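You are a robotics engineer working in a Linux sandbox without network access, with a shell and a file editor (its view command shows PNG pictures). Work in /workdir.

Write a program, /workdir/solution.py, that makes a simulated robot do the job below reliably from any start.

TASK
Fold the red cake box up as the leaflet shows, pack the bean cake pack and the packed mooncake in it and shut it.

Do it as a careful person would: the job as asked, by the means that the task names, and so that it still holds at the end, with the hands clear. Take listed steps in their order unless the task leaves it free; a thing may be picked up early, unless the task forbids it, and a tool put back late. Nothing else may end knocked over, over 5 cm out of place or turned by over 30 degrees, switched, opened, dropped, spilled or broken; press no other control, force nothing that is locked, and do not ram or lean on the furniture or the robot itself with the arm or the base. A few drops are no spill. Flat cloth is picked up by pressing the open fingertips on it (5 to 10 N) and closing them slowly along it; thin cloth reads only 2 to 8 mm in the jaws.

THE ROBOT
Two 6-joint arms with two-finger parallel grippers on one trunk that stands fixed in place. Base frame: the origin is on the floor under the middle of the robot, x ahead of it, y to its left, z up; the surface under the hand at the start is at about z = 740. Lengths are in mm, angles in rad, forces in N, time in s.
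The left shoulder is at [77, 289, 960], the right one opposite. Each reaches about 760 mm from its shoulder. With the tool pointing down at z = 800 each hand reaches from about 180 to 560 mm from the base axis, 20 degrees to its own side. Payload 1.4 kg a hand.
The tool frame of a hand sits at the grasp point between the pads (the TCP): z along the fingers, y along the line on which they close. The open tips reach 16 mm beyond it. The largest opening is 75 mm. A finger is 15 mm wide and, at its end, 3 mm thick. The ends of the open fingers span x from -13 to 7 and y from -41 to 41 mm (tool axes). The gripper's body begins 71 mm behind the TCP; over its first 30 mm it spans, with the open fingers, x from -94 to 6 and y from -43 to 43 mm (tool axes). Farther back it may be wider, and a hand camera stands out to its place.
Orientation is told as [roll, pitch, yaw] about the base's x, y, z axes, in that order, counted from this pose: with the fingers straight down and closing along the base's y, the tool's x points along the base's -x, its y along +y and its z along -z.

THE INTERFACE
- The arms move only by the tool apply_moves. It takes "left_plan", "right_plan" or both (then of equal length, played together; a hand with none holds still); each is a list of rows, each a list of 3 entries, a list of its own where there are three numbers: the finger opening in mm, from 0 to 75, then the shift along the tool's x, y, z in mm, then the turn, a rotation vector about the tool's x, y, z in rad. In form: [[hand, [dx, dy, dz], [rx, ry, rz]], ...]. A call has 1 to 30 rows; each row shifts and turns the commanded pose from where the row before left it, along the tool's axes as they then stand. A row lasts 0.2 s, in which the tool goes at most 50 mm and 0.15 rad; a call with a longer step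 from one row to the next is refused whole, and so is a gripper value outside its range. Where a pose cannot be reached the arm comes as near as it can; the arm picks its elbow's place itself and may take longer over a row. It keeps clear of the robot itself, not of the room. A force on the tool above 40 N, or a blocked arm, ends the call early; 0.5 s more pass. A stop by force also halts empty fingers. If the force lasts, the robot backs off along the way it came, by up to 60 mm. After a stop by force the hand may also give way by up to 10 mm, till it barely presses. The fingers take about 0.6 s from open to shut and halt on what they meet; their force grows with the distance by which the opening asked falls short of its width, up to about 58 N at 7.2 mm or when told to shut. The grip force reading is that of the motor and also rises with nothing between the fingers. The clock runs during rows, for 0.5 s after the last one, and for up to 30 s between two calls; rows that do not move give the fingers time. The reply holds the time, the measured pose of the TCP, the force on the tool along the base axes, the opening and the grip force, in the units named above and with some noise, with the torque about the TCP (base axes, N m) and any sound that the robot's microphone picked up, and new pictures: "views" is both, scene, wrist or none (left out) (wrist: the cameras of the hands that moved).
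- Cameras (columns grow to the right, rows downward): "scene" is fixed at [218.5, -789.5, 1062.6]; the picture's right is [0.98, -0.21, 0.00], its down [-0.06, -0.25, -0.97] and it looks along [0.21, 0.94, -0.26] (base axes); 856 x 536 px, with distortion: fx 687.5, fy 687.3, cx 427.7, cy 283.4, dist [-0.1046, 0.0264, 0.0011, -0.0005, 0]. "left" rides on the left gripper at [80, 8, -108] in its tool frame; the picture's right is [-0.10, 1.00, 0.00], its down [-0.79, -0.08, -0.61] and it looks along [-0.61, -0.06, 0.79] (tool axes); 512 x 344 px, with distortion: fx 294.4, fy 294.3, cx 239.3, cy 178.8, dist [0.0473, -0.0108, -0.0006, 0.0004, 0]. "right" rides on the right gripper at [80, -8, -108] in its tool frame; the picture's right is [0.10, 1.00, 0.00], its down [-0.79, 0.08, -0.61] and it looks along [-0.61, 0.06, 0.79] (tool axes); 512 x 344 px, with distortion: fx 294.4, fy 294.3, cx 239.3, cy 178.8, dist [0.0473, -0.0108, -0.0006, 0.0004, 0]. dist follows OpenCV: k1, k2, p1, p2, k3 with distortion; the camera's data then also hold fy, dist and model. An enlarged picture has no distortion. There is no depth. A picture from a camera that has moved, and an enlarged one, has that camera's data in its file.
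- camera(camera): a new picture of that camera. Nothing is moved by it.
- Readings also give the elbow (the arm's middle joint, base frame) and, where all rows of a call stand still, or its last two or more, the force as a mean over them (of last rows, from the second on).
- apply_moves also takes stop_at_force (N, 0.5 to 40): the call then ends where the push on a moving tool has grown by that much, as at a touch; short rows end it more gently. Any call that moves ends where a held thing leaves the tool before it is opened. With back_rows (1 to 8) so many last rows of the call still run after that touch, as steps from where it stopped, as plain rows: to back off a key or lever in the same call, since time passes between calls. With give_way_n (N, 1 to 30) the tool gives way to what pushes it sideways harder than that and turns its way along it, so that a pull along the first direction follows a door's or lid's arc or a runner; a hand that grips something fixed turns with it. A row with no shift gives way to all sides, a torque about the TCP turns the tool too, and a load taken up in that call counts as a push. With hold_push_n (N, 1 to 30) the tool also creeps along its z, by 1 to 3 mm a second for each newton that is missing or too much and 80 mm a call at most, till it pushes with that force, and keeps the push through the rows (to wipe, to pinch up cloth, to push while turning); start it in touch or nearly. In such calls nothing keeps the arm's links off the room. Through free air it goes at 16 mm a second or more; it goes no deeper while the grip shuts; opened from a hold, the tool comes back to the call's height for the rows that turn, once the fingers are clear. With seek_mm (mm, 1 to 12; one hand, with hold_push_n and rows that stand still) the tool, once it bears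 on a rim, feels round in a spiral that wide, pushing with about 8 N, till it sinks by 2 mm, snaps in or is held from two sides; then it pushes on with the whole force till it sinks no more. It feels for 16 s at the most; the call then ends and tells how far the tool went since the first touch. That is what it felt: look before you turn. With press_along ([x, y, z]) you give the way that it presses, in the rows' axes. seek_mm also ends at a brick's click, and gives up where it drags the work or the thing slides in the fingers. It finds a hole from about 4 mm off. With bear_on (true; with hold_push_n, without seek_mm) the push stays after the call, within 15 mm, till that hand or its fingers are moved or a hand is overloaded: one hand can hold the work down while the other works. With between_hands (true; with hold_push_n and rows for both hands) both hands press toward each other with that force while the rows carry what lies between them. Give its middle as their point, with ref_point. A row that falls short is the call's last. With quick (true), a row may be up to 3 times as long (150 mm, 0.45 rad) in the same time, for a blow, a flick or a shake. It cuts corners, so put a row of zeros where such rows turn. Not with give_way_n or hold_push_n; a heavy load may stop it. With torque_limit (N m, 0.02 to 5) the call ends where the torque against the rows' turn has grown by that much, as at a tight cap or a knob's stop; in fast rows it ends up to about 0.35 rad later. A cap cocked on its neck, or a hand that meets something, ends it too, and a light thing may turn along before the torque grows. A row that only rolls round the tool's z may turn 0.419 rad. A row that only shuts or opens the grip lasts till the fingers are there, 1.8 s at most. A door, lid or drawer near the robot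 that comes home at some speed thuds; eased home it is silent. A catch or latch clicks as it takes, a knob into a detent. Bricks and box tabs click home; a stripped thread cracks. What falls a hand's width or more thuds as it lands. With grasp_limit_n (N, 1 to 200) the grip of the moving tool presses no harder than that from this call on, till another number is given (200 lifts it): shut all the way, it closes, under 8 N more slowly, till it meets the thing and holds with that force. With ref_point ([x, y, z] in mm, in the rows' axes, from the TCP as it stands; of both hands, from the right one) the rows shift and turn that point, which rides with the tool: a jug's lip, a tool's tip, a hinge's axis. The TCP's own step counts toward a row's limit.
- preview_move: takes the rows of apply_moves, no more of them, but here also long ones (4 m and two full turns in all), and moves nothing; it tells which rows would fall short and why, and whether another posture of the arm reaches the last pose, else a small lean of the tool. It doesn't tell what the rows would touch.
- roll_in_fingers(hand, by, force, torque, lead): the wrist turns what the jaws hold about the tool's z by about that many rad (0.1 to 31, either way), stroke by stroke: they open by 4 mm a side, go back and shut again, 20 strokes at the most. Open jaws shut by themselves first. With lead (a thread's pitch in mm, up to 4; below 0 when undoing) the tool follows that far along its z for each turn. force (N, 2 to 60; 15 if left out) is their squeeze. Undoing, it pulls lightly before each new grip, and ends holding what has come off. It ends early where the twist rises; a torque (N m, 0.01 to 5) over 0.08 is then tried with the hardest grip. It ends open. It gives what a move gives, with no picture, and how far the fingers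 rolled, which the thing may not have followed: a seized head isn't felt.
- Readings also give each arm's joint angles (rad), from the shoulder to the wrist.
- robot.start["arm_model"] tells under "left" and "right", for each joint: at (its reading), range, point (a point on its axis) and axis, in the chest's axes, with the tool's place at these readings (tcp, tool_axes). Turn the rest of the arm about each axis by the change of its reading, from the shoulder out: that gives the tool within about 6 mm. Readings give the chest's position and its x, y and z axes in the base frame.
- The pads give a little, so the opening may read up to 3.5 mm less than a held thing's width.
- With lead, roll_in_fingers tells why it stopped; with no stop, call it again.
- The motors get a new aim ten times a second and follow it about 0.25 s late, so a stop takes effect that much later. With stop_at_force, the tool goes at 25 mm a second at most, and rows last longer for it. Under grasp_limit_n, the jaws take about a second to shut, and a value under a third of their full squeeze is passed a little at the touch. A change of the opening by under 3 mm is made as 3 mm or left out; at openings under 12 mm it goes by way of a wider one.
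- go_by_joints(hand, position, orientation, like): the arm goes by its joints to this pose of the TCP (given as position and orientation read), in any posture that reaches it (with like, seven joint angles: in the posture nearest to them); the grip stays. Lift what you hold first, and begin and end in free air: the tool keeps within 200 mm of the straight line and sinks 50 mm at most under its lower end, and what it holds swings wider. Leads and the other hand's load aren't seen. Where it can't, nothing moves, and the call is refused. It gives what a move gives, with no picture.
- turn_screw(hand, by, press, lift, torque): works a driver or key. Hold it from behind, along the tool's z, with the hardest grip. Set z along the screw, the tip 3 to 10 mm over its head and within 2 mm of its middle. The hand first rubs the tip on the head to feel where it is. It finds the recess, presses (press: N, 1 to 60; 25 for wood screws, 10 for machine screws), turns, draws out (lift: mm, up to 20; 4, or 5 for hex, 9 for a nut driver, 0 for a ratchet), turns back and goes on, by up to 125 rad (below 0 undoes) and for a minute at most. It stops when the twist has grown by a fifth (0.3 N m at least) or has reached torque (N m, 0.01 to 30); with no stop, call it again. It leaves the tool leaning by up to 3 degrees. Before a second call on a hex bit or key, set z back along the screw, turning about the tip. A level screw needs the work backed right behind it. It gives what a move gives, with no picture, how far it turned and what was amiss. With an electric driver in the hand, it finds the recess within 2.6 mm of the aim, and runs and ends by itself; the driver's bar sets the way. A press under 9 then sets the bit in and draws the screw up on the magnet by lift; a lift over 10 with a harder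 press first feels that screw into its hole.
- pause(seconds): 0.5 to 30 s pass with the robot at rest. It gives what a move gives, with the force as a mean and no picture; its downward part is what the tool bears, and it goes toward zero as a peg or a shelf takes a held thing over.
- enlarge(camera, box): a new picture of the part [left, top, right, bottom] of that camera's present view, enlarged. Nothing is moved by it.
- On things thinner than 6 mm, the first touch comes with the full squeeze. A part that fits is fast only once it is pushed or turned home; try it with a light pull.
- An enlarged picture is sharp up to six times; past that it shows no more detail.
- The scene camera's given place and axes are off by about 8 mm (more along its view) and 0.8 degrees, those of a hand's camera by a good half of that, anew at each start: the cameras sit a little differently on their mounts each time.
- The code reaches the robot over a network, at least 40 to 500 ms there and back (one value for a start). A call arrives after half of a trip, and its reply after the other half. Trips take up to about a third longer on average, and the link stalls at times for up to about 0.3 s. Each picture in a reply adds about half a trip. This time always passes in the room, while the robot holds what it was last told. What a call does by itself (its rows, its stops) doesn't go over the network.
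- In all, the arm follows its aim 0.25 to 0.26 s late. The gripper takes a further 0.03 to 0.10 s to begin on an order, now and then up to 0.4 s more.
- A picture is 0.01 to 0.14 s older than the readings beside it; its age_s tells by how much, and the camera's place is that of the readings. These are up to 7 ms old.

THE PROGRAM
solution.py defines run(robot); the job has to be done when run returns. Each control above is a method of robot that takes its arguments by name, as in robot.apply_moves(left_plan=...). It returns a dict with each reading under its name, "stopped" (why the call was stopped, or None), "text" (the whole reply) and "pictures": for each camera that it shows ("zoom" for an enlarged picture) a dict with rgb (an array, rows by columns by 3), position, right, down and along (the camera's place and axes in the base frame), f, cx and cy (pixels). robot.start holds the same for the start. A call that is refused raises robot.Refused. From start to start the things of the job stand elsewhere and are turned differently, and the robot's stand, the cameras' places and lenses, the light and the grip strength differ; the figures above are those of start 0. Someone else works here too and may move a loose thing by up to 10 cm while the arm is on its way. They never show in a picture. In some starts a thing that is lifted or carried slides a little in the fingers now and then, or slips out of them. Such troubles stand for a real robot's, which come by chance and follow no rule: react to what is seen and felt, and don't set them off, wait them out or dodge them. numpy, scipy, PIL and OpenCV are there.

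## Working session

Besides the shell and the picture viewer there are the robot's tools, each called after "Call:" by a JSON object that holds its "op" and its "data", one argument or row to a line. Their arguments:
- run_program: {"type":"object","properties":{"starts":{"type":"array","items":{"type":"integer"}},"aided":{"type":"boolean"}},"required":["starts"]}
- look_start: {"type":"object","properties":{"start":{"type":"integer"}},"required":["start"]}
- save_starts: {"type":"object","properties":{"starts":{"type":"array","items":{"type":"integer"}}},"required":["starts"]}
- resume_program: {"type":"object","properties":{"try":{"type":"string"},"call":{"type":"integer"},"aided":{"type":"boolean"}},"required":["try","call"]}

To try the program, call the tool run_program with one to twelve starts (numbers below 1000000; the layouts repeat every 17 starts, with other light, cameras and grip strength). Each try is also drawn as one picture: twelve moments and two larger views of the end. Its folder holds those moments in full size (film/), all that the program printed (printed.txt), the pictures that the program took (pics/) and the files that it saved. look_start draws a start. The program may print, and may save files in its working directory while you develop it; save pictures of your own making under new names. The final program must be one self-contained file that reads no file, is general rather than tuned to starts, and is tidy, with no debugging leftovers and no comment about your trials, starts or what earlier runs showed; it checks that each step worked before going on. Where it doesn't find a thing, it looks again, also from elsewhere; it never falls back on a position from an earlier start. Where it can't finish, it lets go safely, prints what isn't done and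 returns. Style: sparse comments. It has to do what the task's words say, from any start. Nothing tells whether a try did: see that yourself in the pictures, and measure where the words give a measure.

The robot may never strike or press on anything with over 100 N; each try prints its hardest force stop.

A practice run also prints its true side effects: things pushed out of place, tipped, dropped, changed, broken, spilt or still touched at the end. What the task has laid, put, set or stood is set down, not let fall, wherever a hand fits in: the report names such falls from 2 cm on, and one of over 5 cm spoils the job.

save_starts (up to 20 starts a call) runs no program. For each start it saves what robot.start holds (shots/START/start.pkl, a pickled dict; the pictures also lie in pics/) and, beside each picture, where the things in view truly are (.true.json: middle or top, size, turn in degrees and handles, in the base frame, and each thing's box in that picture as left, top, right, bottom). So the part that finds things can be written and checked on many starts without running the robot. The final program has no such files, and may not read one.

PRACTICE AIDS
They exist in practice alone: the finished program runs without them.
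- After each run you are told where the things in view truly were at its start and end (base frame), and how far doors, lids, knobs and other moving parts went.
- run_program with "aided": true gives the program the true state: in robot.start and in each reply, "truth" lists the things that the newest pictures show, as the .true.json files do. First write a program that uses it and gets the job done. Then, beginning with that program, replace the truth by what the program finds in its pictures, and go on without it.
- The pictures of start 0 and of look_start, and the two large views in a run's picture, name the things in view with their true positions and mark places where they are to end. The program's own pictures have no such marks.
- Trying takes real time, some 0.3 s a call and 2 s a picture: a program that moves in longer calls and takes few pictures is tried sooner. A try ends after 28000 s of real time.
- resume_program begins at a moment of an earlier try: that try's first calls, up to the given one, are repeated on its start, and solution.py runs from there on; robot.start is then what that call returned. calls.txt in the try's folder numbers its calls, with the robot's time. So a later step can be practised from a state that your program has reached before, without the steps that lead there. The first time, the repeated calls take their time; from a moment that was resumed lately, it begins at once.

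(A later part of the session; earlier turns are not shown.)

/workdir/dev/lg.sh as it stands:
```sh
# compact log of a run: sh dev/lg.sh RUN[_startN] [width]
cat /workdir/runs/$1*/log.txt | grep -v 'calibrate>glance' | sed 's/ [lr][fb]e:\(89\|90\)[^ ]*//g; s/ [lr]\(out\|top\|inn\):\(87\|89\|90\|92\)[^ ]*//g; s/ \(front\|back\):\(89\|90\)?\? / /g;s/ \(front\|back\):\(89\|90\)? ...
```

```bash
cd /workdir; cat dev/src/c_move.py dev/src/f_shut.py
```

```text
# ---------------------------------------------------------------- moving

class Stopped(Trouble):
    pass


class Way(NamedTuple):
    """A waypoint: the fingertips' pose, the force they push with, the jaws' opening. None keeps what was."""
    pose: np.ndarray = None
    force: np.ndarray = 0
    opening: float = None


def steps_between(A, B, mm, rad):
    return max(np.linalg.norm(B[:3, 3] - A[:3, 3]) / mm, np.linalg.norm(turn_of(A[:3, :3].T @ B[:3, :3])) / rad)


def fractions(count):
    count = max(1, int(np.ceil(count)))
    return np.arange(1, count + 1) / count


def rows_through(aims, openings):
    moves = [inv(A) @ B for A, B in zip(aims, aims[1:])]
    return [[opening, M[:3, 3].tolist(), turn_of(M[:3, :3]).tolist()] for opening, M in zip(openings, moves)]


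class Rig:
    """Moves the hands in the box's frame, making up for the arms' errors, friction and softness."""

    def __init__(self, robot):
        self.robot, self.reply, self.belief = robot, robot.start, Belief(robot.start)
        self.opening = {s: 75 for s in HAND}
        self.heard, self.holder, self.locked = '', None, set()
        self.cakes, self.table_shots, self.places = {}, [], None
        self.aim, self.state, self.adrift = {}, {}, set()
        self.settle(HAND)

    def settle(self, hands):
        """After a stop, the commanded pose is known only roughly, from the readings."""
        for s in hands:
            self.aim[s], self.state[s] = read_pose(self.reply, s), (joints(self.reply, s), np.zeros(6), np.zeros(3))
            self.adrift.add(s)

    def anchor(self, s):
        """Commands the present aim as an absolute pose."""
        M, hand = self.aim[s], HAND[s]
        angles = Rotation.from_matrix(M[:3, :3] @ FINGERS_DOWN).as_euler('xyz')
        with suppress(self.robot.Refused):
            self.reply = self.robot.go_by_joints(hand=hand, position=M[:3, 3].tolist(), orientation=angles.tolist(),
                                                 like=list(self.reply[hand + '_joint angles']))
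            self.adrift.remove(s)

    @property
    def box(self):
        return flat(*self.belief.place)

    def gap(self, s):
        return self.reply[HAND[s] + '_opening']

    def tip(self, s):
        load = joint_load(self.reply, s, self.belief.arms[s])
        return inv(self.box) @ self.belief.tool(s, joints(self.reply, s), load)[0] @ TIP

    def true_tip(self, s, q, lead, force):
        load = (lead + self.belief.arms[s].give(q, force)) * STIFFNESS
        return self.belief.tool(s, q, load)[0] @ TIP

    def planned(self, s):
        return inv(self.box) @ self.true_tip(s, *self.state[s])

    def advance(self, s, state, goal, force):
        """The joints, their lead over friction and the force in the next row."""
        arm, (q, lead, _) = self.belief.arms[s], state
        error = arm.tool(q) @ TIP @ inv(self.true_tip(s, q, lead, force))
        new, miss, lean = arm.solve(error @ goal, q, force)
        if miss > 8 or lean > 30:
            raise Stopped(f'a place is out of the {HAND[s]} hand\'s reach')
        return new, np.clip(lead + 3 * (new - q), -LAG_DOWN, LAG_UP), force

    def reaches(self, s, *poses):
        state, aims = self.state[s], [self.aim[s]]
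        for M in poses:
            try:
                for _ in range(2):
                    state = self.advance(s, state, self.box @ M, np.zeros(3))
            except Stopped:
                return False
            if steps_between(self.true_tip(s, *state), self.box @ M, 4, 0.06) > 1:
                return False
            aims.append(self.belief.arms[s].tool(state[0]))
        return 'short: row' not in self.robot.preview_move(**{HAND[s] + '_plan': rows_through(aims, [75] * len(poses))})['text']

    def complete(self, s, ways):
        path = [Way(self.planned(s), self.box[:3, :3].T @ self.state[s][2], self.opening[s])]
        for way in ways if isinstance(ways, list) else [ways]:
            pose, force, opening = way if isinstance(way, Way) else Way(way)
            path.append(Way(path[-1].pose if pose is None else pose, force * np.ones(3),
                            path[-1].opening if opening is None else opening))
        return path

    def go(self, ways, step=25, smooth=False, **options):
        """Takes the hands through their waypoints together; with smooth, the opening changes along the way."""
        paths = {s: self.complete(s, way) for s, way in ways.items()}
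        box, state, rows = self.box, dict(self.state), []
        for i in range(1, max(map(len, paths.values()))):
            legs = {s: [path[min(k, len(path) - 1)] for k in (i - 1, i)] for s, path in paths.items()}
            for t in fractions(max(max(steps_between(a.pose, b.pose, step, 0.09), np.linalg.norm(b.force - a.force) / 2)
                                   for a, b in legs.values())):
                rows.append({})
                for s, (a, b) in legs.items():
                    force = box[:3, :3] @ (a.force + t * (b.force - a.force))
                    q, lead, _ = state[s] = self.advance(s, state[s], box @ between(a.pose, b.pose, t), force)
                    arm, opening = self.belief.arms[s], a.opening + t * (b.opening - a.opening) if smooth else b.opening
                    rows[-1][s] = arm.tool(q + lead + arm.give(q, force)), float(opening)
        self.state = state
        self.send(rows, **options)
        for s in self.adrift & set(ways):
            if self.planned(s)[2, 3] > 105 and self.opening[s] > 70:
                self.anchor(s)

    def work(self, s, ways, press=12, counter=0.5, **options):
        """One hand works while the other holds the box down and pushes back."""
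        braced = [Way(force=-press * UP - counter * way.force * [1, 1, 0]) for way in self.complete(s, ways)[1:]]
        self.go({s: ways, -s: braced}, **options)

    def send(self, rows, carrying=False, **options):
        while rows:
            fine, last = [], self.aim
            for row in rows:
                count = max(steps_between(last[s], row[s][0], 40, 0.14) for s in row)
                fine += [{s: (between(last[s], aim, t), opening) for s, (aim, opening) in row.items()} for t in fractions(count)]
                last = {s: row[s][0] for s in row}
            batch, rows, plans = fine[:30], fine[30:], {}
            for s in last:
                aims, openings = zip(*(row[s] for row in batch))
                plans[HAND[s] + '_plan'] = rows_through([self.aim[s], *aims], openings)
            self.reply = self.robot.apply_moves(**plans, **options)
            self.heard += str(self.reply.get('heard') or '')
            short = [f'{key}: {value}' for key, value in self.reply.items() if 'out of reach' in key]
            why = self.reply['stopped'] or (short and short[0])
            number = why and re.search(r'row (\d+)', why)
            done = min(int(number[1]), len(batch)) if number else len(batch)
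            for s, (aim, opening) in batch[done - 1].items():
                self.aim[s], self.opening[s] = aim, opening
            if why and 'held thing left' in why and not carrying:
                rows = [{**{s: (self.aim[s], float(self.opening[s])) for s in HAND}, **row} for row in fine[done - 1:]]
                self.aim, self.adrift = {s: read_pose(self.reply, s) for s in HAND}, set(HAND)
                rows[:0] = [{s: (between(self.aim[s], aim, t), o) for s, (aim, o) in rows[0].items()} for t in (0.3, 0.6)]
            elif why:
                self.settle(last if short else HAND)
                raise Stopped(why)

    def grip(self, s, opening, rows=2, **options):
        self.send([{s: (self.aim[s], float(opening))}] * rows, **options)

    def shoot(self, hands=HAND):
        replies = {s: {**self.reply, **self.robot.camera(camera=HAND[s])} for s in hands}
        return [Shot(reply, s, self.belief.arms[s]) for s, reply in replies.items()]

    def glance(self, *hands, otherwise=None):
        return self.belief.see(self.shoot(hands or HAND), None, otherwise)


def viewing(s, yaw, pitch, roll, target, distance):
    """The pose in which the hand's camera looks at the target from this distance."""
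    M = sided(s, 0, 0, 0, yaw, pitch, roll)
    sight = np.array([81, 8 * s, -124]) + distance * np.array([-0.61, -0.06 * s, 0.79])
    return shift(M, *(np.multiply(target, [1, s, 1]) - M[:3, :3] @ sight))


OUTLOOKS = [(-60, -15, 0, (20, 0, 70), 400), (-90, -5, 0, (20, 30, 50), 400), (-25, -10, -25, (40, 20, 50), 380),
            (-90, -25, 0, (0, -20, 40), 380)]


def resting(s, k=0):
    return Way(viewing(s, *OUTLOOKS[k]), opening=75)


def look(rig, *creases, otherwise=None):
    """Finds the box again with the free hands' cameras, and from elsewhere till these creases are made out."""
    belief, free, seen = rig.belief, [s for s in HAND if s != rig.holder], False
    for k in range(len(OUTLOOKS)):
        with suppress(Stopped):
            rig.go({s: [resting(s, k), Way()] for s in free})
        shots = rig.shoot()
        seen = belief.see(shots) or seen if seen else belief.see(shots, (130, 35), otherwise)
        if seen and all(belief.sd(name) < 4.2 for name in creases):
            break
    if k:
        rig.go({s: resting(s) for s in free})
    if not seen:
        raise Trouble('the box cannot be made out')


def back_off(rig):
    """Lets go and draws the hands back along their fingers, then aside."""
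    rig.holder = None
    for s in HAND:
        M, opening = rig.planned(s), min(rig.gap(s) + 16, 75)
        back = M @ frame(origin=[0, 0, -np.clip(130 - M[2, 3], 20 if s * M[1, 3] > 150 else 70, 100)])
        aside = shift(back, v=s * max(190 - s * back[1, 3], 0), z=max(110 - back[2, 3], 0))
        with suppress(Stopped):
            rig.grip(s, opening)
            rig.grip(s, opening, 1, grasp_limit_n=200)
        for way in (back, aside):
            with suppress(Stopped):
                rig.go({s: way}, step=15)


def ensure(rig, what, done, action, tries=4):
    """Repeats the action till the pictures show that it has worked."""
    for attempt in range(tries):
        if done():
            return
        try:
            action(attempt)
        except Stopped as stop:
            print(f'{what}: {stop}')
            back_off(rig)
            rig.belief.loosen(15, 2)
            look(rig)
    if not done():
        raise Trouble(what)


# ---------------------------------------------------------------- shutting

def fold_wing(rig, s, attempt):
    hold_box(rig, -s)
    name, lid = HAND[s] + ' wing', rig.belief['lid']
    turns = [(35, -15, -58), (38, -22, -62), (36, -38, -68), (38, -45, -68)]

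    def arc(angle, clear=0, force=0, r=44, up=0):
        swing = np.interp(angle, [0, 12, 45, 80, 160], [0, 15, 13, 2, -12]) * (force > 0)
        clear += np.interp(angle, [0, 45, 100], [16, 8, 4])
        u, v, z = spot({'back': 89, 'lid': lid + swing, name: angle}, name, 183, s * (77 + r), -clear)
        c, sn = cos_sin(np.interp(angle, [0, 10, 25, 60, 90, 180], [10, 45, 65, 75, 90, 180]))
        return Way(sided(s, u, s * v, z + up, *lookup(angle, [0, 60, 120, 165], turns)), -force * np.array([c, s * sn, 0]), 0)

    via = sided(s, 0, 200, 150, 10, -10, -35)
    rig.go({s: [via, arc(0, r=110, up=30), arc(0, 12, r=90), arc(0, 12)]})
    angles = [0, 6, 12, 20, *range(30, 166, 15)]
    rig.work(s, [arc(a, force=np.interp(a, [0, 15, 90, 150], [1, 2.5, 2.5, 4])) for a in angles], 8, step=10)
    beyond = 14 + 4 * attempt
    rig.work(s, Way(shift(rig.planned(s), beyond, -3 * s, -beyond / 3), np.array([5, -s, 0])), 8, step=6)
    rig.go({s: [arc(a) for a in range(130, 69, -15)] + [arc(70, 20), arc(70, 55, up=20), via]}, step=15)
    rig.belief.expect({name: (75, 30), 'lid': (lid, 8)})
    rig.belief.loosen(5, 0.5)
    look(rig, name, 'lid')


def across(u, z, tilt, v, lean):
    """The left hand with its jaws closing along u; tilt leans the wrist toward the front."""
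    return frame(turn([0, -tilt * DEG, 0]), [u, v, z]) @ leaning(LEFT, 0, 0, 0, lean)


def fold_tuck(rig, attempt):
    let_go(rig)
    start, bent = rig.belief['lid'], rig.belief['tuck']

    def at(lid, tuck, opening, r=24, force=0):
        u, _, z = spot({'back': 89, 'lid': lid, 'tuck': tuck}, 'tuck', 249.5 + r, 0)
        return Way(across(u, z, lid + tuck, 36, 30), -force * UP, opening)

    rig.go({LEFT: [pose(0, 170, 280, -60, -15), at(start, bent, 70, 85), at(start, bent, 70)]}, step=20)
    rig.grip(LEFT, 0)
    if 0.5 < rig.gap(LEFT) < 7:
        rig.go({LEFT: [at(-2, angle, 0, force=4) for angle in np.linspace(bent + 5, 80, 4)]
                + [at(-4, 96 + 4 * attempt, 0, force=4)]})
        rig.go({LEFT: [at(0, 70, 0, force=4), at(0, 50, 0, force=2), at(0, 48, 0)]})
        start, bent = 0, 48
    rig.go({LEFT: [Way(opening=30)] * 2 + [at(start, bent, 30, 85), pose(-40, 170, 280, -60, -15)]})
    rig.belief.expect({'tuck': (bent, 18), 'lid': (start, 6)})
    rig.belief.loosen(6, 0.5)
    look(rig, 'tuck', 'lid')


def straddle(lid, tuck, force=0, opening=None, r=38, up=0, tilt=0):
    """The jaws straddle the lid's front edge, with one fingertip on the tuck flap, r from its crease."""
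    F, tilt = fold({'back': 89, 'lid': lid, 'tuck': tuck}), np.interp(lid + tuck, [163, 204], [tilt, 33])
    low, ridge = apply(F['tuck'], [249.5 + r, 0, -1.5])[::2], apply(F['lid'], [249.5, 0, -1.5])[::2]
    jaws, normal = np.array(cos_sin(tilt)), F['lid'][[0, 2], 2]
    opening = opening or min(75, (ridge - low) @ normal / (jaws @ normal))
    return Way(shift(across(*(low + jaws * opening / 2), tilt, 20, 12), z=up), force, opening)


def on_lid(lid, press=0, opening=75, tilt=-5, up=0):
    """The rear fingertip keeps to one spot of the lid, since sliding it would drag the box."""
    at = spot({'back': 89, 'lid': lid}, 'lid', 201, 0, -1.5)[::2] - opening / 2 * np.array(cos_sin(tilt))
    return Way(shift(across(*at, tilt, 20, 12), z=up), -press * UP, opening)


ABOVE_LID = pose(-20, 150, 290, -70, -15)


def curl_tuck(rig, r, curl=138):
    """One finger bends the tuck flap under while the other backs the lid. Gives the lid's angle."""
    def over(up, tilt=0):
        return straddle(rig.belief['lid'], rig.belief['tuck'], 0, 75, r, up, tilt).pose

    rig.go({LEFT: [Way(ABOVE_LID, opening=75), over(45, 10)]})
    rig.go({LEFT: [over(18), Way()]}, step=8)
    lag = (rig.planned(LEFT) - rig.tip(LEFT))[0, 3]
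    rig.belief.loosen(5, 0.3)
    rig.glance(LEFT)
    lid, tuck = rig.belief['lid'], rig.belief['tuck']
    push = np.array(lookup(lid, [15, 50], [(0, 0, -3), (1, 0, -0.5)]))
    ways = [straddle(max(lid - 1, least), max(tuck, angle), share * push, opening, r)
            for least, angle, share, opening in ((8, 75, 0.7, 75), (14, 95, 1, 75), (20, 115, 1, 58), (25, curl, 1, None))]
    rig.go({LEFT: [shift(over(12), lag), shift(over(0), lag)] + ways}, step=8, smooth=True)
    return max(lid, 25)


def crease_tuck(rig, attempt):
    """A tuck flap that has been curled once lies nearly level and bends softly."""
    lid = curl_tuck(rig, 42 + 2 * attempt)
    rig.go({LEFT: [straddle(lid - 5, 110, 0, 62), straddle(lid - 10, 85, 0, 75), straddle(lid - 12, 70, 0, 75, up=25)]},
           step=10, smooth=True)
    rig.go({LEFT: [straddle(lid - 12, 70, 0, 75, up=70), ABOVE_LID]})
    rig.belief.expect({'lid': (lid - 10, 10), 'tuck': (62, 15)})
    rig.belief.loosen(10, 0.5)
    look(rig, 'tuck', 'lid')


def press_lid(rig, ways):
    rig.go({LEFT: ways + [on_lid(88, 4), on_lid(90, 12)]}, step=8, smooth=True)
    rig.go({LEFT: [on_lid(90), on_lid(90, up=80)]})
    rig.belief.expect({'lid': (90, 5), 'tuck': (90, 2), 'left wing': (90, 2), 'right wing': (90, 2)})
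    rig.belief.loosen(15, 0.5)
    look(rig, 'lid', otherwise={'lid': (45, 15), 'tuck': (60, 15)})


def close_lid(rig, curl):
    """The curled tuck flap passes behind the front wall, then the rear finger alone brings the lid down."""
    lid = curl_tuck(rig, 39, curl)
    ways = [straddle(angle, min(tuck, curl), -4 * UP, None, r)
            for angle, tuck, r in ((35, 138, 38), (45, 138, 38), (60, 136, 38), (70, 132, 37), (76, 128, 36)) if angle > lid]
    press_lid(rig, ways + [on_lid(77, 4, 49, 12), on_lid(80, 4)])


def shut_box(rig):
    belief = rig.belief

    def bend_flaps(least):
        for s in (RIGHT, LEFT):
            wing = HAND[s] + ' wing'
            ensure(rig, f'folding the {wing}', lambda: belief[wing] + 2 * belief.sd(wing) > least, lambda n: fold_wing(rig, s, n))
        ensure(rig, 'bending the tuck flap', lambda: belief['tuck'] > 35, lambda n: fold_tuck(rig, n))
        let_go(rig)

    def attempt(number):
        lid = belief['lid']
        if lid < 33:
            bend_flaps(78 if number else 85)
        if lid > 62:
            rig.go({LEFT: [Way(ABOVE_LID, opening=75), on_lid(lid, up=40)]})
            press_lid(rig, [on_lid(lid, 1)])
        elif lid > 33 or belief['tuck'] > 59:
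            # A wing that leans inward stops the tuck flap early, so every other stroke curls it less.
            close_lid(rig, 122 if lid > 33 and number % 2 == 0 else 138)
        else:
            crease_tuck(rig, min(number, 3))

    ensure(rig, 'shutting the lid', lambda: belief['lid'] > 80, attempt, 8)
```

```bash
cd /workdir; cat dev/src/b_see.py; cat dev/ed.py; cat dev/plan.txt; cat dev/mk.py
```

```text
# ---------------------------------------------------------------- seeing

def rim_samples():
    """Points along the panels' edges: panel, u, v, outward normal, and whether the card is cut there."""
    rows = []
    for k, (name, panel) in enumerate(PANELS.items()):
        joined = [p for n, p in PANELS.items() if p.parent == name or n == panel.parent]
        for corner, edge, normal in zip(panel.corners, panel.edges, panel.normals):
            count = int(np.linalg.norm(edge) / 4)
            for u, v in corner + (np.arange(count)[:, None] + 0.5) / max(count, 1) * edge:
                notch = name == 'front' and abs(v) < 15 and u < -100
                tab = abs(v) > 225 and 19 < abs(u) < 46
                if not notch and not tab:
                    rows.append([k, u, v, *normal, all(p.beyond(np.array([[u, v]]) + normal)[0] > 0 for p in joined)])
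    return np.array(rows)


def face_samples():
    grid = np.mgrid[-130:310:16, -232:233:16].reshape(2, -1).T
    return np.array([[k, u, v] for k, panel in enumerate(PANELS.values()) for u, v in grid[panel.beyond(grid) < -4]])


RIM, FACE = rim_samples(), face_samples()


def placed(F, samples):
    M = np.array(list(F.values()))[samples[:, 0].astype(int)]
    return np.einsum('nij,nj->ni', M[:, :3, :2], samples[:, 1:3]) + M[:, :3, 3]


def borne_by(crease):
    """Which panels move with this crease."""
    moved = {crease}
    for name, panel in PANELS.items():
        if panel.parent in moved:
            moved.add(name)
    return np.array([name in moved for name in PANELS])


def depth(F, eye, rays):
    """How far each ray goes till it meets the box."""
    nearest = np.full(len(rays), np.inf)
    for name, M in F.items():
        o, d = (eye - M[:3, 3]) @ M[:3, :3], rays @ M[:3, :3]
        t = -o[2] / (d[:, 2] + 1e-12)
        hit = (t > 0) & (PANELS[name].beyond(o[:2] + t[:, None] * d[:, :2]) < 0.8)
        nearest[hit] = np.minimum(nearest, t)[hit]
    return nearest


def redness(rgb):
    return (rgb[..., 0] - rgb[..., 1]) / (rgb[..., 0] + rgb[..., 1] + 12)


def is_red(rgb):
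    return (redness(rgb) > 0.25) & (rgb[..., 1] - rgb[..., 2] < 0.14 * rgb[..., 0] + 4)


def is_hand(rgb):
    return (rgb.max(-1) < 95) & (redness(rgb) < 0.22) & (rgb[..., 2] - rgb[..., 0] < 0.2 * rgb[..., 2] + 4)


class Shot:
    """A picture of a hand's camera, with the readings that go with it."""

    def __init__(self, reply, s, arm):
        picture, hand = reply['pictures'][HAND[s]], HAND[s]
        self.s, self.opening = s, reply[hand + '_opening']
        self.rgb = cv2.GaussianBlur(picture['rgb'].astype(np.float32), (0, 0), 0.7)
        self.focal, self.centre = np.array([picture['f'], picture['fy']]), np.array([picture['cx'], picture['cy']])
        self.dist = picture['dist']
        self.q, self.load = joints(reply, s), joint_load(reply, s, arm)

    def project(self, camera, points):
        p = (points - camera[:3, 3]) @ camera[:3, :3]
        x, y = (p[..., k] / np.maximum(p[..., 2], 1e-3) for k in (0, 1))
        r = np.minimum(x * x + y * y, 2)
        k1, k2, p1, p2, k3 = self.dist
        g = 1 + r * (k1 + r * (k2 + r * k3))
        bent = [x * g + 2 * p1 * x * y + p2 * (r + 2 * x * x), y * g + 2 * p2 * x * y + p1 * (r + 2 * y * y)]
        return np.stack(bent, -1) * self.focal + self.centre

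    def inside(self, pixels, margin=3):
        return ((pixels > margin) & (pixels < np.array(self.rgb.shape[1::-1]) - 1 - margin)).all(-1)

    def colours(self, pixels):
        p = np.clip(pixels, -9, 9999).astype(np.float32).reshape(len(pixels), -1, 2)
        rgb = cv2.remap(self.rgb, p[..., 0], p[..., 1], cv2.INTER_LINEAR, borderMode=cv2.BORDER_REPLICATE)
        return rgb.reshape(*pixels.shape[:-1], 3)

    def redmap(self, pixels):
        """1 on red, -1 on anything else, 0 where the picture doesn't tell."""
        rgb = self.colours(pixels)
        return np.where(is_red(rgb), 1, np.where(is_hand(rgb), 0, -1)) * self.inside(pixels)

    def rim(self, camera, F):
        """The edges that should show: the outline of the red, and the brown strips where the card is cut."""
        eye = camera[:3, 3]
        panel = RIM[:, 0].astype(int)
        M = np.array(list(F.values()))[panel]
        face = M[:, :3, 2] * np.sign(((eye - M[:, :3, 3]) * M[:, :3, 2]).sum(1))[:, None]
        middle, out = placed(F, RIM), np.einsum('nij,nj->ni', M[:, :3, :2], RIM[:, 3:5])
        keep = self.inside(self.project(camera, middle), 5) & ((middle - eye) @ camera[:3, 2] > 20)
        panel, face, middle, out, cut = panel[keep], face[keep], middle[keep], out[keep], RIM[keep, 5] > 0
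        distance = np.linalg.norm(middle - eye, axis=1)
        ray = (middle - eye) / distance[:, None]
        across = np.cross(ray, np.cross(face, out))
        across *= (np.sign((across * out).sum(1)) / np.linalg.norm(across, axis=1))[:, None]
        probe = across * np.maximum(3.5 / self.focal[0], 3.5 / distance)[:, None]
        outside, within, here = depth(F, eye, np.vstack([ray + probe, ray - probe, ray])).reshape(3, -1)
        outline = np.isinf(outside) & np.isfinite(within)
        width = -3 * (ray * out).sum(1) * self.focal[0] / distance
        strip = cut & (width > np.where(outline, 2.1, 1.3)) & (here > distance - 2) & (outside > distance - 4)
        keep = outline | strip
        points = (middle + 1.5 * face * ~strip[:, None])[keep]
        pixels = self.project(camera, points)
        along = self.project(camera, points + np.cross(face, out)[keep]) - pixels
        normal = along[:, ::-1] * [1, -1] / np.linalg.norm(along, axis=1)[:, None]
        normal *= np.sign(((self.project(camera, points + across[keep]) - pixels) * normal).sum(1))[:, None]
        return panel[keep], points, pixels, normal, np.where(strip, width, 0)[keep]

    def find(self, pixels, normal, width, reach):
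        """Offsets along the normals to the nearest edge of red, or to the nearest cut edge where width is given."""
        pad = 16
        steps = np.arange(-2 * np.ceil(np.max(reach)) - pad, 2 * np.ceil(np.max(reach)) + pad + 1) / 2
        rgb = self.colours(pixels[:, None] + steps[None, :, None] * normal[:, None])
        red, hand, ratio, level = is_red(rgb), is_hand(rgb), redness(rgb), rgb[..., 0] - rgb[..., 1]
        brown = (rgb[..., 1] - rgb[..., 2]) / (rgb[..., 0] + rgb[..., 1] + 12)
        rows, mid = np.arange(len(pixels))[:, None], np.arange(pad, len(steps) - pad)[None]
        gap = np.clip(np.round(width + 3), 6, pad - 2).astype(int)[:, None]
        strip = width[:, None] > 0

        def strength(at):
            ridge = sum(brown[rows, at + k * (gap // 4)] - brown[rows, at + k * gap] for k in (-1, 1))
            return np.where(strip, ridge, level[rows, at - 1] - level[rows, at + 1])

        before, peak, after = strength(mid - 1), strength(mid), strength(mid + 1)
        ends = (ratio[rows, mid + gap] < 0.15) & ~hand[rows, mid + gap]
        ends &= peak > 0.17 * (level[rows, mid - gap] - level[rows, mid + gap])
        stands_out = brown[rows, mid] - np.maximum(brown[rows, mid - gap], brown[rows, mid + gap]) > 0.022
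        stands_out &= (peak > 0.06) & (rgb[rows, mid, 0] > rgb[rows, mid, 1])
        good = np.where(strip, stands_out, red[rows, mid - gap] & ends) & (peak >= before) & (peak > after)
        good &= np.abs(steps[mid]) <= np.reshape(reach, (-1, 1))
        best = rows, np.where(good, np.abs(steps[mid]), 1e9).argmin(1)[:, None]
        offset = steps[best[1] + pad] + 0.25 * (before - after)[best] / ((before - 2 * peak + after)[best] - 1e-9)
        centre = len(steps) // 2
        return offset[:, 0], good.any(1), hand[:, centre - 7] | hand[:, centre + 7]


def joints(reply, s):
    return np.array(reply[HAND[s] + '_joint angles'])[JOINTS]


def joint_load(reply, s, arm):
    wrench = np.r_[np.array(reply[HAND[s] + '_force']) / 1000, reply[HAND[s] + '_wrist_torque']]
    return -arm.jacobian(joints(reply, s), np.eye(4))[1].T @ wrench


def read_pose(reply, s):
    R = Rotation.from_euler('xyz', reply[HAND[s] + '_orientation']).as_matrix()
    return frame(R @ FINGERS_DOWN, reply[HAND[s] + '_position'])


def fingertip_pixel(brightness, near):
    corner = np.round(near).astype(int) - [40, 36]
    window = brightness[corner[1]:corner[1] + 84, corner[0]:corner[0] + 80]
    window = cv2.resize(window, None, fx=4, fy=4, interpolation=cv2.INTER_CUBIC)
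    dark, light = np.percentile(window, [3, 70])
    for _ in range(2):
        labels = cv2.connectedComponents((window < (dark + light) / 2).astype(np.uint8))[1]
        y, x = np.nonzero(labels == np.bincount(labels[-1], minlength=2)[1:].argmax() + 1)
        if len(y) < 200 or y.min() < 20 or y.min() > len(window) - 30:
            raise Trouble('the fingertips do not show in the pictures')
        top, column = y.min(), x[(y >= y.min() + 4) & (y < y.min() + 12)].mean()
        strip = window[:, max(int(column) - 3, 0):int(column) + 4]
        dark, light = np.median(strip[top + 16:top + 28]), np.median(strip[top - 20:top - 8])
    return corner + np.array([column + 0.5, top]) / 4 - 0.5


# An arm's errors: joint offsets, sag, yield under load, the offsets' local part, its foot and its camera's mount.
ARM_MEAN = np.r_[np.zeros(6), 0, 0.06, 0.02, 0.12, 0.03, 0, np.array([-1.5, -1, -0.7, -4.5, -8, -8]) * 1e-3, np.zeros(18)]
LOCAL_SD = np.array([0.1, 0.1, 0.12, 0.25, 0.25, 0.25]) * DEG
ARM_SD = np.r_[np.full(6, 2 * DEG), np.full(6, 0.05), np.array([1, 0.7, 0.7, 2, 3, 4]) * 1e-3, LOCAL_SD,
               4, 4, 4, np.full(3, 0.6 * DEG), 4, 4, 8, np.full(3, 0.6 * DEG)]
ARM = {LEFT: np.arange(36), RIGHT: np.arange(36, 72)}
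BOX = np.arange(72, 78)
PLACE, TILT, HEEL = BOX[[0, 1, 5]], BOX[4], np.array([61.5, 0, 0])
CREASE = {name: 78 + k for k, name in enumerate(CREASES)}


Fit = namedtuple('Fit', 'score share x P guess amiss')


class Belief:
    """A Kalman estimate of the arms' errors, the box's place and the angles of its creases."""

    def __init__(self, start):
        self.arms = {s: Arm(start, s) for s in HAND}
        self.mounts, self.fixed, self.last_q = {}, set(), {s: joints(start, s) for s in HAND}
        for s, hand in HAND.items():
            picture = start['pictures'][hand]
            axes = Rotation.from_matrix(np.array([picture[k] for k in ('right', 'down', 'along')]).T).as_matrix()
            self.mounts[s] = inv(read_pose(start, s)) @ frame(axes, picture['position'])
        self.x = np.r_[ARM_MEAN, ARM_MEAN, np.zeros(6 + len(CREASES))]
        self.P = np.diag(np.r_[ARM_SD, ARM_SD, 20, 20, 0.2, 0.05, 0.05, 8, np.full(len(CREASES), 0.1)] ** 2)

    def __getitem__(self, crease):
        return self.x[CREASE[crease]]

    def sd(self, crease):
        return np.sqrt(self.P[CREASE[crease], CREASE[crease]])

    @property
    def place(self):
        return self.x[PLACE]

    def reset(self, index, mean, sd):
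        self.x[index] = mean
        self.P[index, :] = self.P[:, index] = 0
        self.P[index, index] = np.square(sd)

    def expect(self, creases):
        for name, (mean, sd) in creases.items():
            if name not in self.fixed:
                self.reset(CREASE[name], mean, sd)

    def fix(self, creases):
        self.expect({name: (angle, 0.3) for name, angle in creases.items()})
        self.fixed |= set(creases)

    def doubt(self, degrees, *creases):
        """These creases, if bent, may have given a little."""
        self.expect({name: (self[name], max(degrees, self.sd(name))) for name in creases if abs(self[name]) > 3})

    def loosen(self, mm, tilt):
        """The box may have moved by about so much, and may be tilted."""
        angles = [k for name, k in CREASE.items() if name not in self.fixed]
        self.P[PLACE, PLACE] += np.square([mm, mm, 0.35 * mm])
        self.P[angles, angles] += (0.25 * tilt) ** 2
        self.reset(BOX[2:5], 0, [1.5 * tilt, tilt, tilt])

    def moved(self, place, mm):
        self.x[PLACE] = place
        self.loosen(mm, 0.3)

    def nearness(self, s, q):
        return np.exp(-np.linalg.norm(q - self.last_q[s]) / 0.8)

    def tool(self, s, q, load=0, x=None):
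        """The tool's true pose at these joint readings, and its twists by the arm's errors."""
        offset, sag, give, local, foot = (self.x if x is None else x)[ARM[s][:30]].reshape(5, 6)
        arm = self.arms[s]
        M, points, axes = arm.chain(q)
        lever = (np.cross(apply(M, [-44, 0, -100]) - points, -UP) * axes).sum(1) / 1000
        M, points, axes = arm.chain(q + offset + sag * lever + give * load + local * self.nearness(s, q))
        R, G = turn(foot[3:]), hinges(points, axes)
        twists = np.hstack([G, G * lever, G * load, G, slides(np.eye(3)), hinges(points[0], np.eye(3))])
        return frame(R, foot[:3] + points[0] - R @ points[0]) @ M, twists

    def camera(self, shot, x=None):
        x = self.x if x is None else x
        M, twists = self.tool(shot.s, shot.q, shot.load, x)
        mount = x[ARM[shot.s][30:]]
        C = M @ self.mounts[shot.s] @ frame(turn(mount[3:]), mount[:3])
        G = np.zeros((6, len(x)))
        G[:, ARM[shot.s]] = np.hstack([twists, slides(C[:3, :3].T), hinges(C[:3, 3], C[:3, :3].T)])
        return C, G

    def panels(self, x=None):
        x = self.x if x is None else x
        u, v, z, roll, pitch, yaw = x[BOX]
        R = turn([roll * DEG, pitch * DEG, 0])
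        return fold({name: x[k] for name, k in CREASE.items()}, flat(u, v, yaw, TABLE + z) @ frame(R, HEEL - R @ HEEL))

    def panel_twists(self, F):
        B = F['base']
        G = {'base': np.zeros((6, len(self.x)))}
        G['base'][:, BOX] = np.hstack([slides(np.eye(3)), hinges(apply(B, HEEL), B[:3, :2].T) * DEG, hinges(B[:3, 3], UP) * DEG])
        for name, k in CREASE.items():
            panel = PANELS[name]
            G[name] = G[panel.parent].copy()
            G[name][:, [k]] = hinges(apply(F[name], panel.at), F[name][:3, :3] @ panel.axis) * DEG
        return np.array(list(G.values()))

    def see_fingertips(self, shots):
        """Where the open fingertips stand in these pictures of one hand tells how its camera sits."""
        shot = shots[0]
        index = ARM[shot.s][30:]
        brightness = np.percentile([s.rgb.max(2) for s in shots], 80, axis=0).astype(np.float32)
        tips = np.array([[6, side * (shot.opening / 2 + 1.5), 16] for side in (-1, 1)])

        def pixels(mount):
            return shot.project(self.mounts[shot.s] @ frame(turn(mount[3:]), mount[:3]), tips).ravel()

        seen = np.concatenate([fingertip_pixel(brightness, near) for near in pixels(np.zeros(6)).reshape(2, 2)])
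        x, H = self.x, np.zeros((4, len(self.x)))
        for _ in range(4):
            H[:, index] = np.transpose([pixels(x[index] + step) - pixels(x[index]) for step in np.eye(6) * 1e-3]) * 1e3
            gain = self.P @ H.T @ np.linalg.inv(H @ self.P @ H.T + 0.7 * np.eye(4))
            x = self.x + gain @ (seen - pixels(x[index]) + H @ (x - self.x))
        self.x, self.P = x, self.P - gain @ H @ self.P

    def refine(self, shots, x, reaches):
        """Draws the model's edges onto the pictures' edges, searching less widely each round."""
        prior = np.linalg.inv(self.P)
        for limit in reaches:
            F = self.panels(x)
            twists, parts = self.panel_twists(F), []
            for shot in shots:
                C, G = self.camera(shot, x)
                panel, points, pixels, normal, width = shot.rim(C, F)
                if len(panel):
                    g = np.stack([((shot.project(C, points + e / 10) - pixels) * normal).sum(1) * 10 for e in np.eye(3)], 1)
                    J = np.einsum('ni,nij->nj', np.c_[g, np.cross(points, g)], twists[panel] - G)
                    reach = np.clip(3 * np.sqrt((J @ self.P * J).sum(1)), min(4, limit), limit)
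                    offset, found, _ = shot.find(pixels, normal, width, reach)
                    parts.append(np.c_[offset, reach, 1 + np.linalg.norm(g, axis=1), J][found])
            data = np.vstack(parts + [np.zeros((0, 3 + len(x)))])
            (offset, reach, noise), J, step = data[:, :3].T, data[:, 3:], np.zeros(len(x))
            for _ in range(6):
                weight = (1 + ((offset - J @ step) / (0.35 * reach)) ** 2) ** -2 / np.maximum(noise, reach / 3) ** 2
                information = prior + J.T @ (J * weight[:, None])
                step = np.linalg.solve(information, J.T @ (weight * offset) + prior @ (self.x - x))
            x = x + step
        return x, information

    def support(self, shots, x):
        """For each panel: how many edge samples the pictures bear out, how many should show, and a score."""
        F, count = self.panels(x), len(PANELS)
        faces, hits, due, amiss = placed(F, FACE), np.zeros(count), np.zeros(count), np.zeros(count)
        for shot in shots:
            C = self.camera(shot, x)[0]
            panel, _, pixels, normal, width = shot.rim(C, F)
            if len(panel):
                offset, found, hidden = shot.find(pixels, normal, width, 4)
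                hits += np.bincount(panel, found * np.exp(-offset ** 2 / 12), count)
                due += np.bincount(panel, found | ~hidden, count)
            amiss += np.bincount(FACE[:, 0], shot.redmap(shot.project(C, faces)) < 0, count)
        return hits, due, hits - 0.25 * due - amiss

    def scan_crease(self, shots, x, name):
        k, sd = CREASE[name], self.sd(name)
        low, high = np.clip(self.x[k] + np.array([-2.6, 2.6]) * sd, -45, 93 if name == 'lid' else 180)
        angles = np.arange(low, high, 1.2 if name in ('back', 'lid') else 2.5)
        trials = np.tile(x, (len(angles) + 1, 1))
        trials[1:, k] = angles
        scores = [self.support(shots, trial)[2].sum() - 0.7 * ((trial[k] - self.x[k]) / sd) ** 2 for trial in trials]
        return trials[np.argmax(scores)]

    def scan_place(self, shots, mm, degrees):
        """The place nearby at which the box covers red and has none around it."""
        F = self.panels()
        faces, halo = placed(F, FACE), placed(F, np.c_[RIM[::2, 0], RIM[::2, 1:3] + 12 * RIM[::2, 3:5]])
        views = []
        for shot in shots:
            C = self.camera(shot)[0]
            clear = halo[np.isinf(depth(F, C[:3, 3], halo - C[:3, 3]))]
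            views.append((shot, C, np.vstack([faces[::2], clear]), np.r_[np.ones(len(faces[::2])), -np.ones(len(clear))]))
        here = best = self.place
        while mm > 8:
            grid = np.mgrid[-mm:mm:15j, -mm:mm:15j, 0:0:1j].reshape(3, -1).T + [*best[:2], 0]
            scores = []
            for yaw in best[2] + np.linspace(-degrees, degrees, 13):
                total = 0
                for shot, C, points, sign in views:
                    turned = apply(flat(0, 0, yaw) @ inv(flat(*here)), points)
                    total = total + np.minimum(shot.redmap(shot.project(C, turned + grid[:, None])) * sign, 0.4).sum(1)
                scores.append((total.max(), *grid[total.argmax(), :2], yaw))
            best, mm, degrees = np.array(max(scores)[1:]), mm / 4, degrees / 4
        return best

    def variant(self):
        other = copy.copy(self)
        other.x, other.P = self.x.copy(), self.P.copy()
        return other

    def guesses(self, search, otherwise):
        """The box as expected, with its creases otherwise, or tipped back onto its lid."""
        guesses = [self]
        if otherwise:
            guesses.append(self.variant())
            guesses[-1].expect(otherwise)
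        elif search and 8 < self['back'] < 55:
            guesses.append(self.variant())
            guesses[-1].reset([TILT, CREASE['back']], self['back'], 8)
            guesses[-1].P[TILT, CREASE['back']] = guesses[-1].P[CREASE['back'], TILT] = 55
        return guesses

    def shoved(self, shots, search):
        other = self.variant()
        other.reset(PLACE, self.scan_place(shots, *search), [15, 15, 5])
        return other

    def fit(self, shots):
        unsure = [name for name in CREASES if self.sd(name) > 4]
        x, information = self.refine(shots, self.x, (28, 22, 16, 11, 7, 5, 3, 3))
        for _ in range(2 if unsure else 0):
            for name in unsure:
                x = self.scan_crease(shots, x, name)
            x, information = self.refine(shots, x, (9, 6, 4, 3, 3))
        hits, due, score = self.support(shots, x)
        amiss = [name for name in CREASES if name not in {*unsure, *self.fixed} and (hits - 0.6 * due) @ borne_by(name) < -5]
        return Fit(score.sum(), hits.sum() / max(due.sum(), 50), x, np.linalg.inv(information), self, amiss)

    def see(self, shots, search=None, otherwise=None):
        """Takes in these pictures, if the model can be made to match them."""
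        for shot in shots:
            local, keep = ARM[shot.s][18:24], 0.85 * self.nearness(shot.s, shot.q)
            self.x[local] *= keep
            self.P[local, :] *= keep
            self.P[:, local] *= keep
            self.P[local, local] += (1 - keep ** 2) * LOCAL_SD ** 2
            self.last_q[shot.s] = shot.q
        guesses, fits = self.guesses(search, otherwise), []
        for shoved in (False, True)[:1 + bool(search)]:
            for k, guess in enumerate(guesses):
                if k and otherwise and not shoved or all(fit.share < 0.7 for fit in fits):
                    fits.append((guess.shoved(shots, search) if shoved else guess).fit(shots))
        best = max(fits, key=lambda fit: fit.score)
        if search and best.amiss:
            guess = best.guess.variant()
            guess.expect({name: (guess[name], 12) for name in best.amiss})
            other = guess.fit(shots)
            best = other if other.score > best.score + 8 else best
        if best.share > 0.5:
            self.x, self.P = best.x, best.P
        return best.share > 0.5

    def find_blank(self, shots):
        """Starts from the largest red patch on the table's plane."""
        grid = np.dstack([*np.mgrid[0:900:8, -700:700:8], np.full((113, 175), TABLE)])
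        votes = sum(shot.redmap(shot.project(self.camera(shot)[0], grid)) for shot in shots)
        count, labels, stats, _ = cv2.connectedComponentsWithStats((votes > 0).astype(np.uint8))
        if count < 2:
            return False
        self.x[BOX[:2]] = grid[labels == 1 + stats[1:, cv2.CC_STAT_AREA].argmax()].mean(0)[:2] - [50, 0]
        return self.see(shots, search=(100, 60))


import re,os
os.chdir('/workdir')
A='dev/src/a_geom.py';B='dev/src/b_see.py';C='dev/src/c_move.py';D='dev/src/d_fold.py';I='dev/src/e_items.py';F='dev/src/f_shut.py';R='dev/src/g_run.py';W='dev/wrap.py'
def sub(f,a,b,n=1):
    s=open(f).read();assert s.count(a)>=1,(f,a)
    if n==1: assert s.count(a)==1,('many',f,a)
    open(f,'w').write(s.replace(a,b))
def fn(f,name,new):
    """replace a top-level function or a method"""
    s=open(f).read();m=re.search(r'^( *)(def|class) '+name+r'\b',s,re.M);ind=m[1]
    e=re.search(r'\n\n+(?= {0,%d}\S)'%len(ind),s[m.start():]);end=m.start()+e.start() if e else len(s.rstrip('\n'))
    open(f,'w').write(s[:m.start()]+new.strip('\n')+s[end:])
if not rig.places: prepare(rig);wrap.checkpoint(rig)
if not rig.locked=={1,-1} or rig.holder and not rig.belief['right wing']>50: fold_box(rig)
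if not all(c in rig.cakes and in_box(rig,c) is not None for c in (BEAN,MOONCAKE)): pack_cakes(rig)
shut_box(rig)
"""python3 dev/mk.py [RUN CALL] ['plan body'] : writes a dev solution.py"""
import sys,os
os.system('sh /workdir/dev/build.sh');a=sys.argv[1:]
ck=(a[0],int(a[1])) if a and a[0][:3].isdigit() else None
body=a[-1] if a and not a[-1].isdigit() else open('/workdir/dev/plan.txt').read()
open('/workdir/solution.py','w').write("import sys; sys.path.insert(0,'/workdir/dev')\nimport wrap,main\nfrom main import *\nlook=wrap.look_\ndef plan(rig):\n"+''.join('    '+l+'\n' for l in body.strip('\n').split('\n'))+f"def run(robot): wrap.run(robot,plan,{ck})\n")
```

```bash
cd /workdir; sh dev/lg.sh 118_start118 | tail -40 | cut -c1-260; cat runs/118_start118/printed.txt | tail -8
```

```text
212 fold_ear lr  310/359 [411 115  -1] d[-18  -7  -3] back:73 lid:3(0) lfe:-24~2 lbe:-21(-18) lwin:21 rfe:94~3(92) rbe:95(90) 5s
215 bend_side>lift_edge>glance r  60/72 [411 115  -1] d[-18  -7  -3] back:73 lid:3? lfe:-24~2 lbe:-21(-18) lwin:21? rfe:94~3(92) rbe:95(90)
222 bend_side lr  312/355 [412 116  -1] d[-17  -6  -3] back:73 lid:3(0) lfe:-24 lbe:-21(-18) lwin:21 rfe:94~2(92) rbe:95(90) rinn:23~4? 1s
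229 bend_outer lr  347/434 [412 116  -1] d[-18  -7  -3] back:73 lid:3? lfe:-24 lbe:-20(-18) lwin:21 rfe:94~2 rbe:94(90) rout:42 rinn:29~3(20) 4s
235 set_walls>nudge_back lr  354/441 [412 116  -0] d[-18  -7  -2] lfe:-24 lbe:-20(-18) lwin:20 rfe:94~2 rbe:94(90) rout:42? rinn:29~3(20) 1s
242    !! lock_side None stopped in row 6 (right hand): the held thing left the tool; the commanded pose is now the measured one []
246    !! lock_side click, click None []
257 lock_side lr  326/405 [416 115  -0] d[-16  -9  -3] lfe:-25 lbe:-20 lwin:20
264 hold_box>let_go lr  536/633 [414 111  -0] d[-17  -9  -2] lfe:-25 lbe:-20? lwin:21
270 hold>hold_box lr  302/416 [413 112  -0] d[-21  -8  -2] lfe:-25 lbe:-20? lwin:21 1s
276 clear_wing>flatten_wing lr  290/395 [414 112  -0] d[-21  -7  -2] lid:-3 lfe:-25 lbe:-20? lwin:-8(-4) 6s
283 fold_ear lr  329/419 [413 111  -1] d[-22  -8  -2] lid:-3 lfe:-25 lbe:93(90) lwin:-7? 7s
285    ?? fold_ear {'the left forearm leant on something, up to 9 N': ''}
286    ?? fold_ear {'the left forearm leant on something, up to 10 N': ''}
287    ?? fold_ear {'the left forearm leant on something, up to 9 N': ''}
290 fold_ear lr  304/378 [413 105  -3] d[-24  -8  -2] front:91 lid:-3 lfe:93~4(90) lbe:93(90) 7s
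293 fold_ear lr  347/442 [414 105  -3] d[-23  -8  -3] front:91 lid:-3 lfe:93(90) lbe:92 1s
297 bend_side>lift_edge>glance l  64/73 [414 105  -3] d[-23  -8  -3] front:91 lfe:92(90) lbe:92
304 bend_side lr  303/371 [414 104  -2] d[-22  -9  -2] front:91 lfe:93(90) lbe:92 linn:23~4? 1s
311    !! lock_side None stopped in row 6 (left hand): the held thing left the tool; the commanded pose is now the measured one []
315    !! lock_side click, click None []
326 lock_side lr  286/394 [416 108  -3] d[-21  -5  -2]
330 carry_box lr  266/382 [395  71   3] d[-22 -10  -3] tilt2 2s
337 let_go lr  571/701 [397  72   3] d[-19  -8  -3]
339 locate bean ['0.98', '0.98'] [ 438. -265.    0.] box[  24. -339.   -3.] d[-36. -11.] -2 
343 take>astray bean ['0.98', '0.98'] [ 440. -262.    0.] box[  25. -336.   -3.] d[-35.  -8.] -2 
345 take>astray bean ['0.95', '0.94'] [ 440. -263.    0.] box[  25. -337.   -3.] d[-35.  -9.] -2 
357 locate bean ['0.98', '0.98'] [ 438. -272.    0.] box[  22. -346.   -3.] d[-36. -11.] -3 
361 take>astray bean ['0.98', '0.98'] [ 439. -269.    0.] box[  24. -343.   -3.] d[-35.  -8.] -3 
363 take>astray bean ['0.94', '0.94'] [ 439. -270.    0.] box[  23. -344.   -3.] d[-35.  -9.] -3 
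375 locate bean ['0.99', '0.99'] [ 439. -276.   -1.] box[  23. -350.   -4.] d[-34. -12.] -3 
379 take>astray bean ['0.99', '0.46', '0.99'] [ 440. -273.    0.] box[  24. -347.   -3.] d[-33.  -9.] -2 
381 take>astray bean ['0.93', '0.93'] [ 437. -274.    0.] box[  22. -347.   -3.] d[-36. -10.] -2 
393 locate bean ['0.98', '0.98'] [ 435. -275.   -1.] box[  20. -349.   -4.] d[-36. -11.] -4 
397 take>astray bean ['0.98', '0.97'] [ 436. -273.    0.] box[  21. -347.   -3.] d[-35.  -9.] -3 
399 take>astray bean ['0.92', '0.92'] [ 434. -273.    1.] box[  19. -346.   -2.] d[-37.  -9.] -2 
411 locate bean ['0.99', '0.99'] [ 438. -276.    0.] box[  22. -349.   -3.] d[-36. -12.] -3 
415 take>astray bean ['0.99', '0.98'] [ 441. -274.    0.] box[  26. -348.   -3.] d[-33. -10.] -3 
417 take>astray bean ['0.94', '0.94'] [ 438. -272.    1.] box[  23. -346.   -2.] d[-36.  -8.] -2 
429 locate bean ['0.98', '0.98'] [ 438. -276.    0.] box[  22. -350.   -3.] d[-36. -12.] -3 
bending the back wall: stopped in row 10 (right hand): the arm was blocked; the commanded pose is now the measured one
TROUBLE setting the bean cake pack aside ['pack_cakes', 'pack', 'ensure', 'packed', 'set_aside', 'ensure']
calls 429 t 853.8 real 1552
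```

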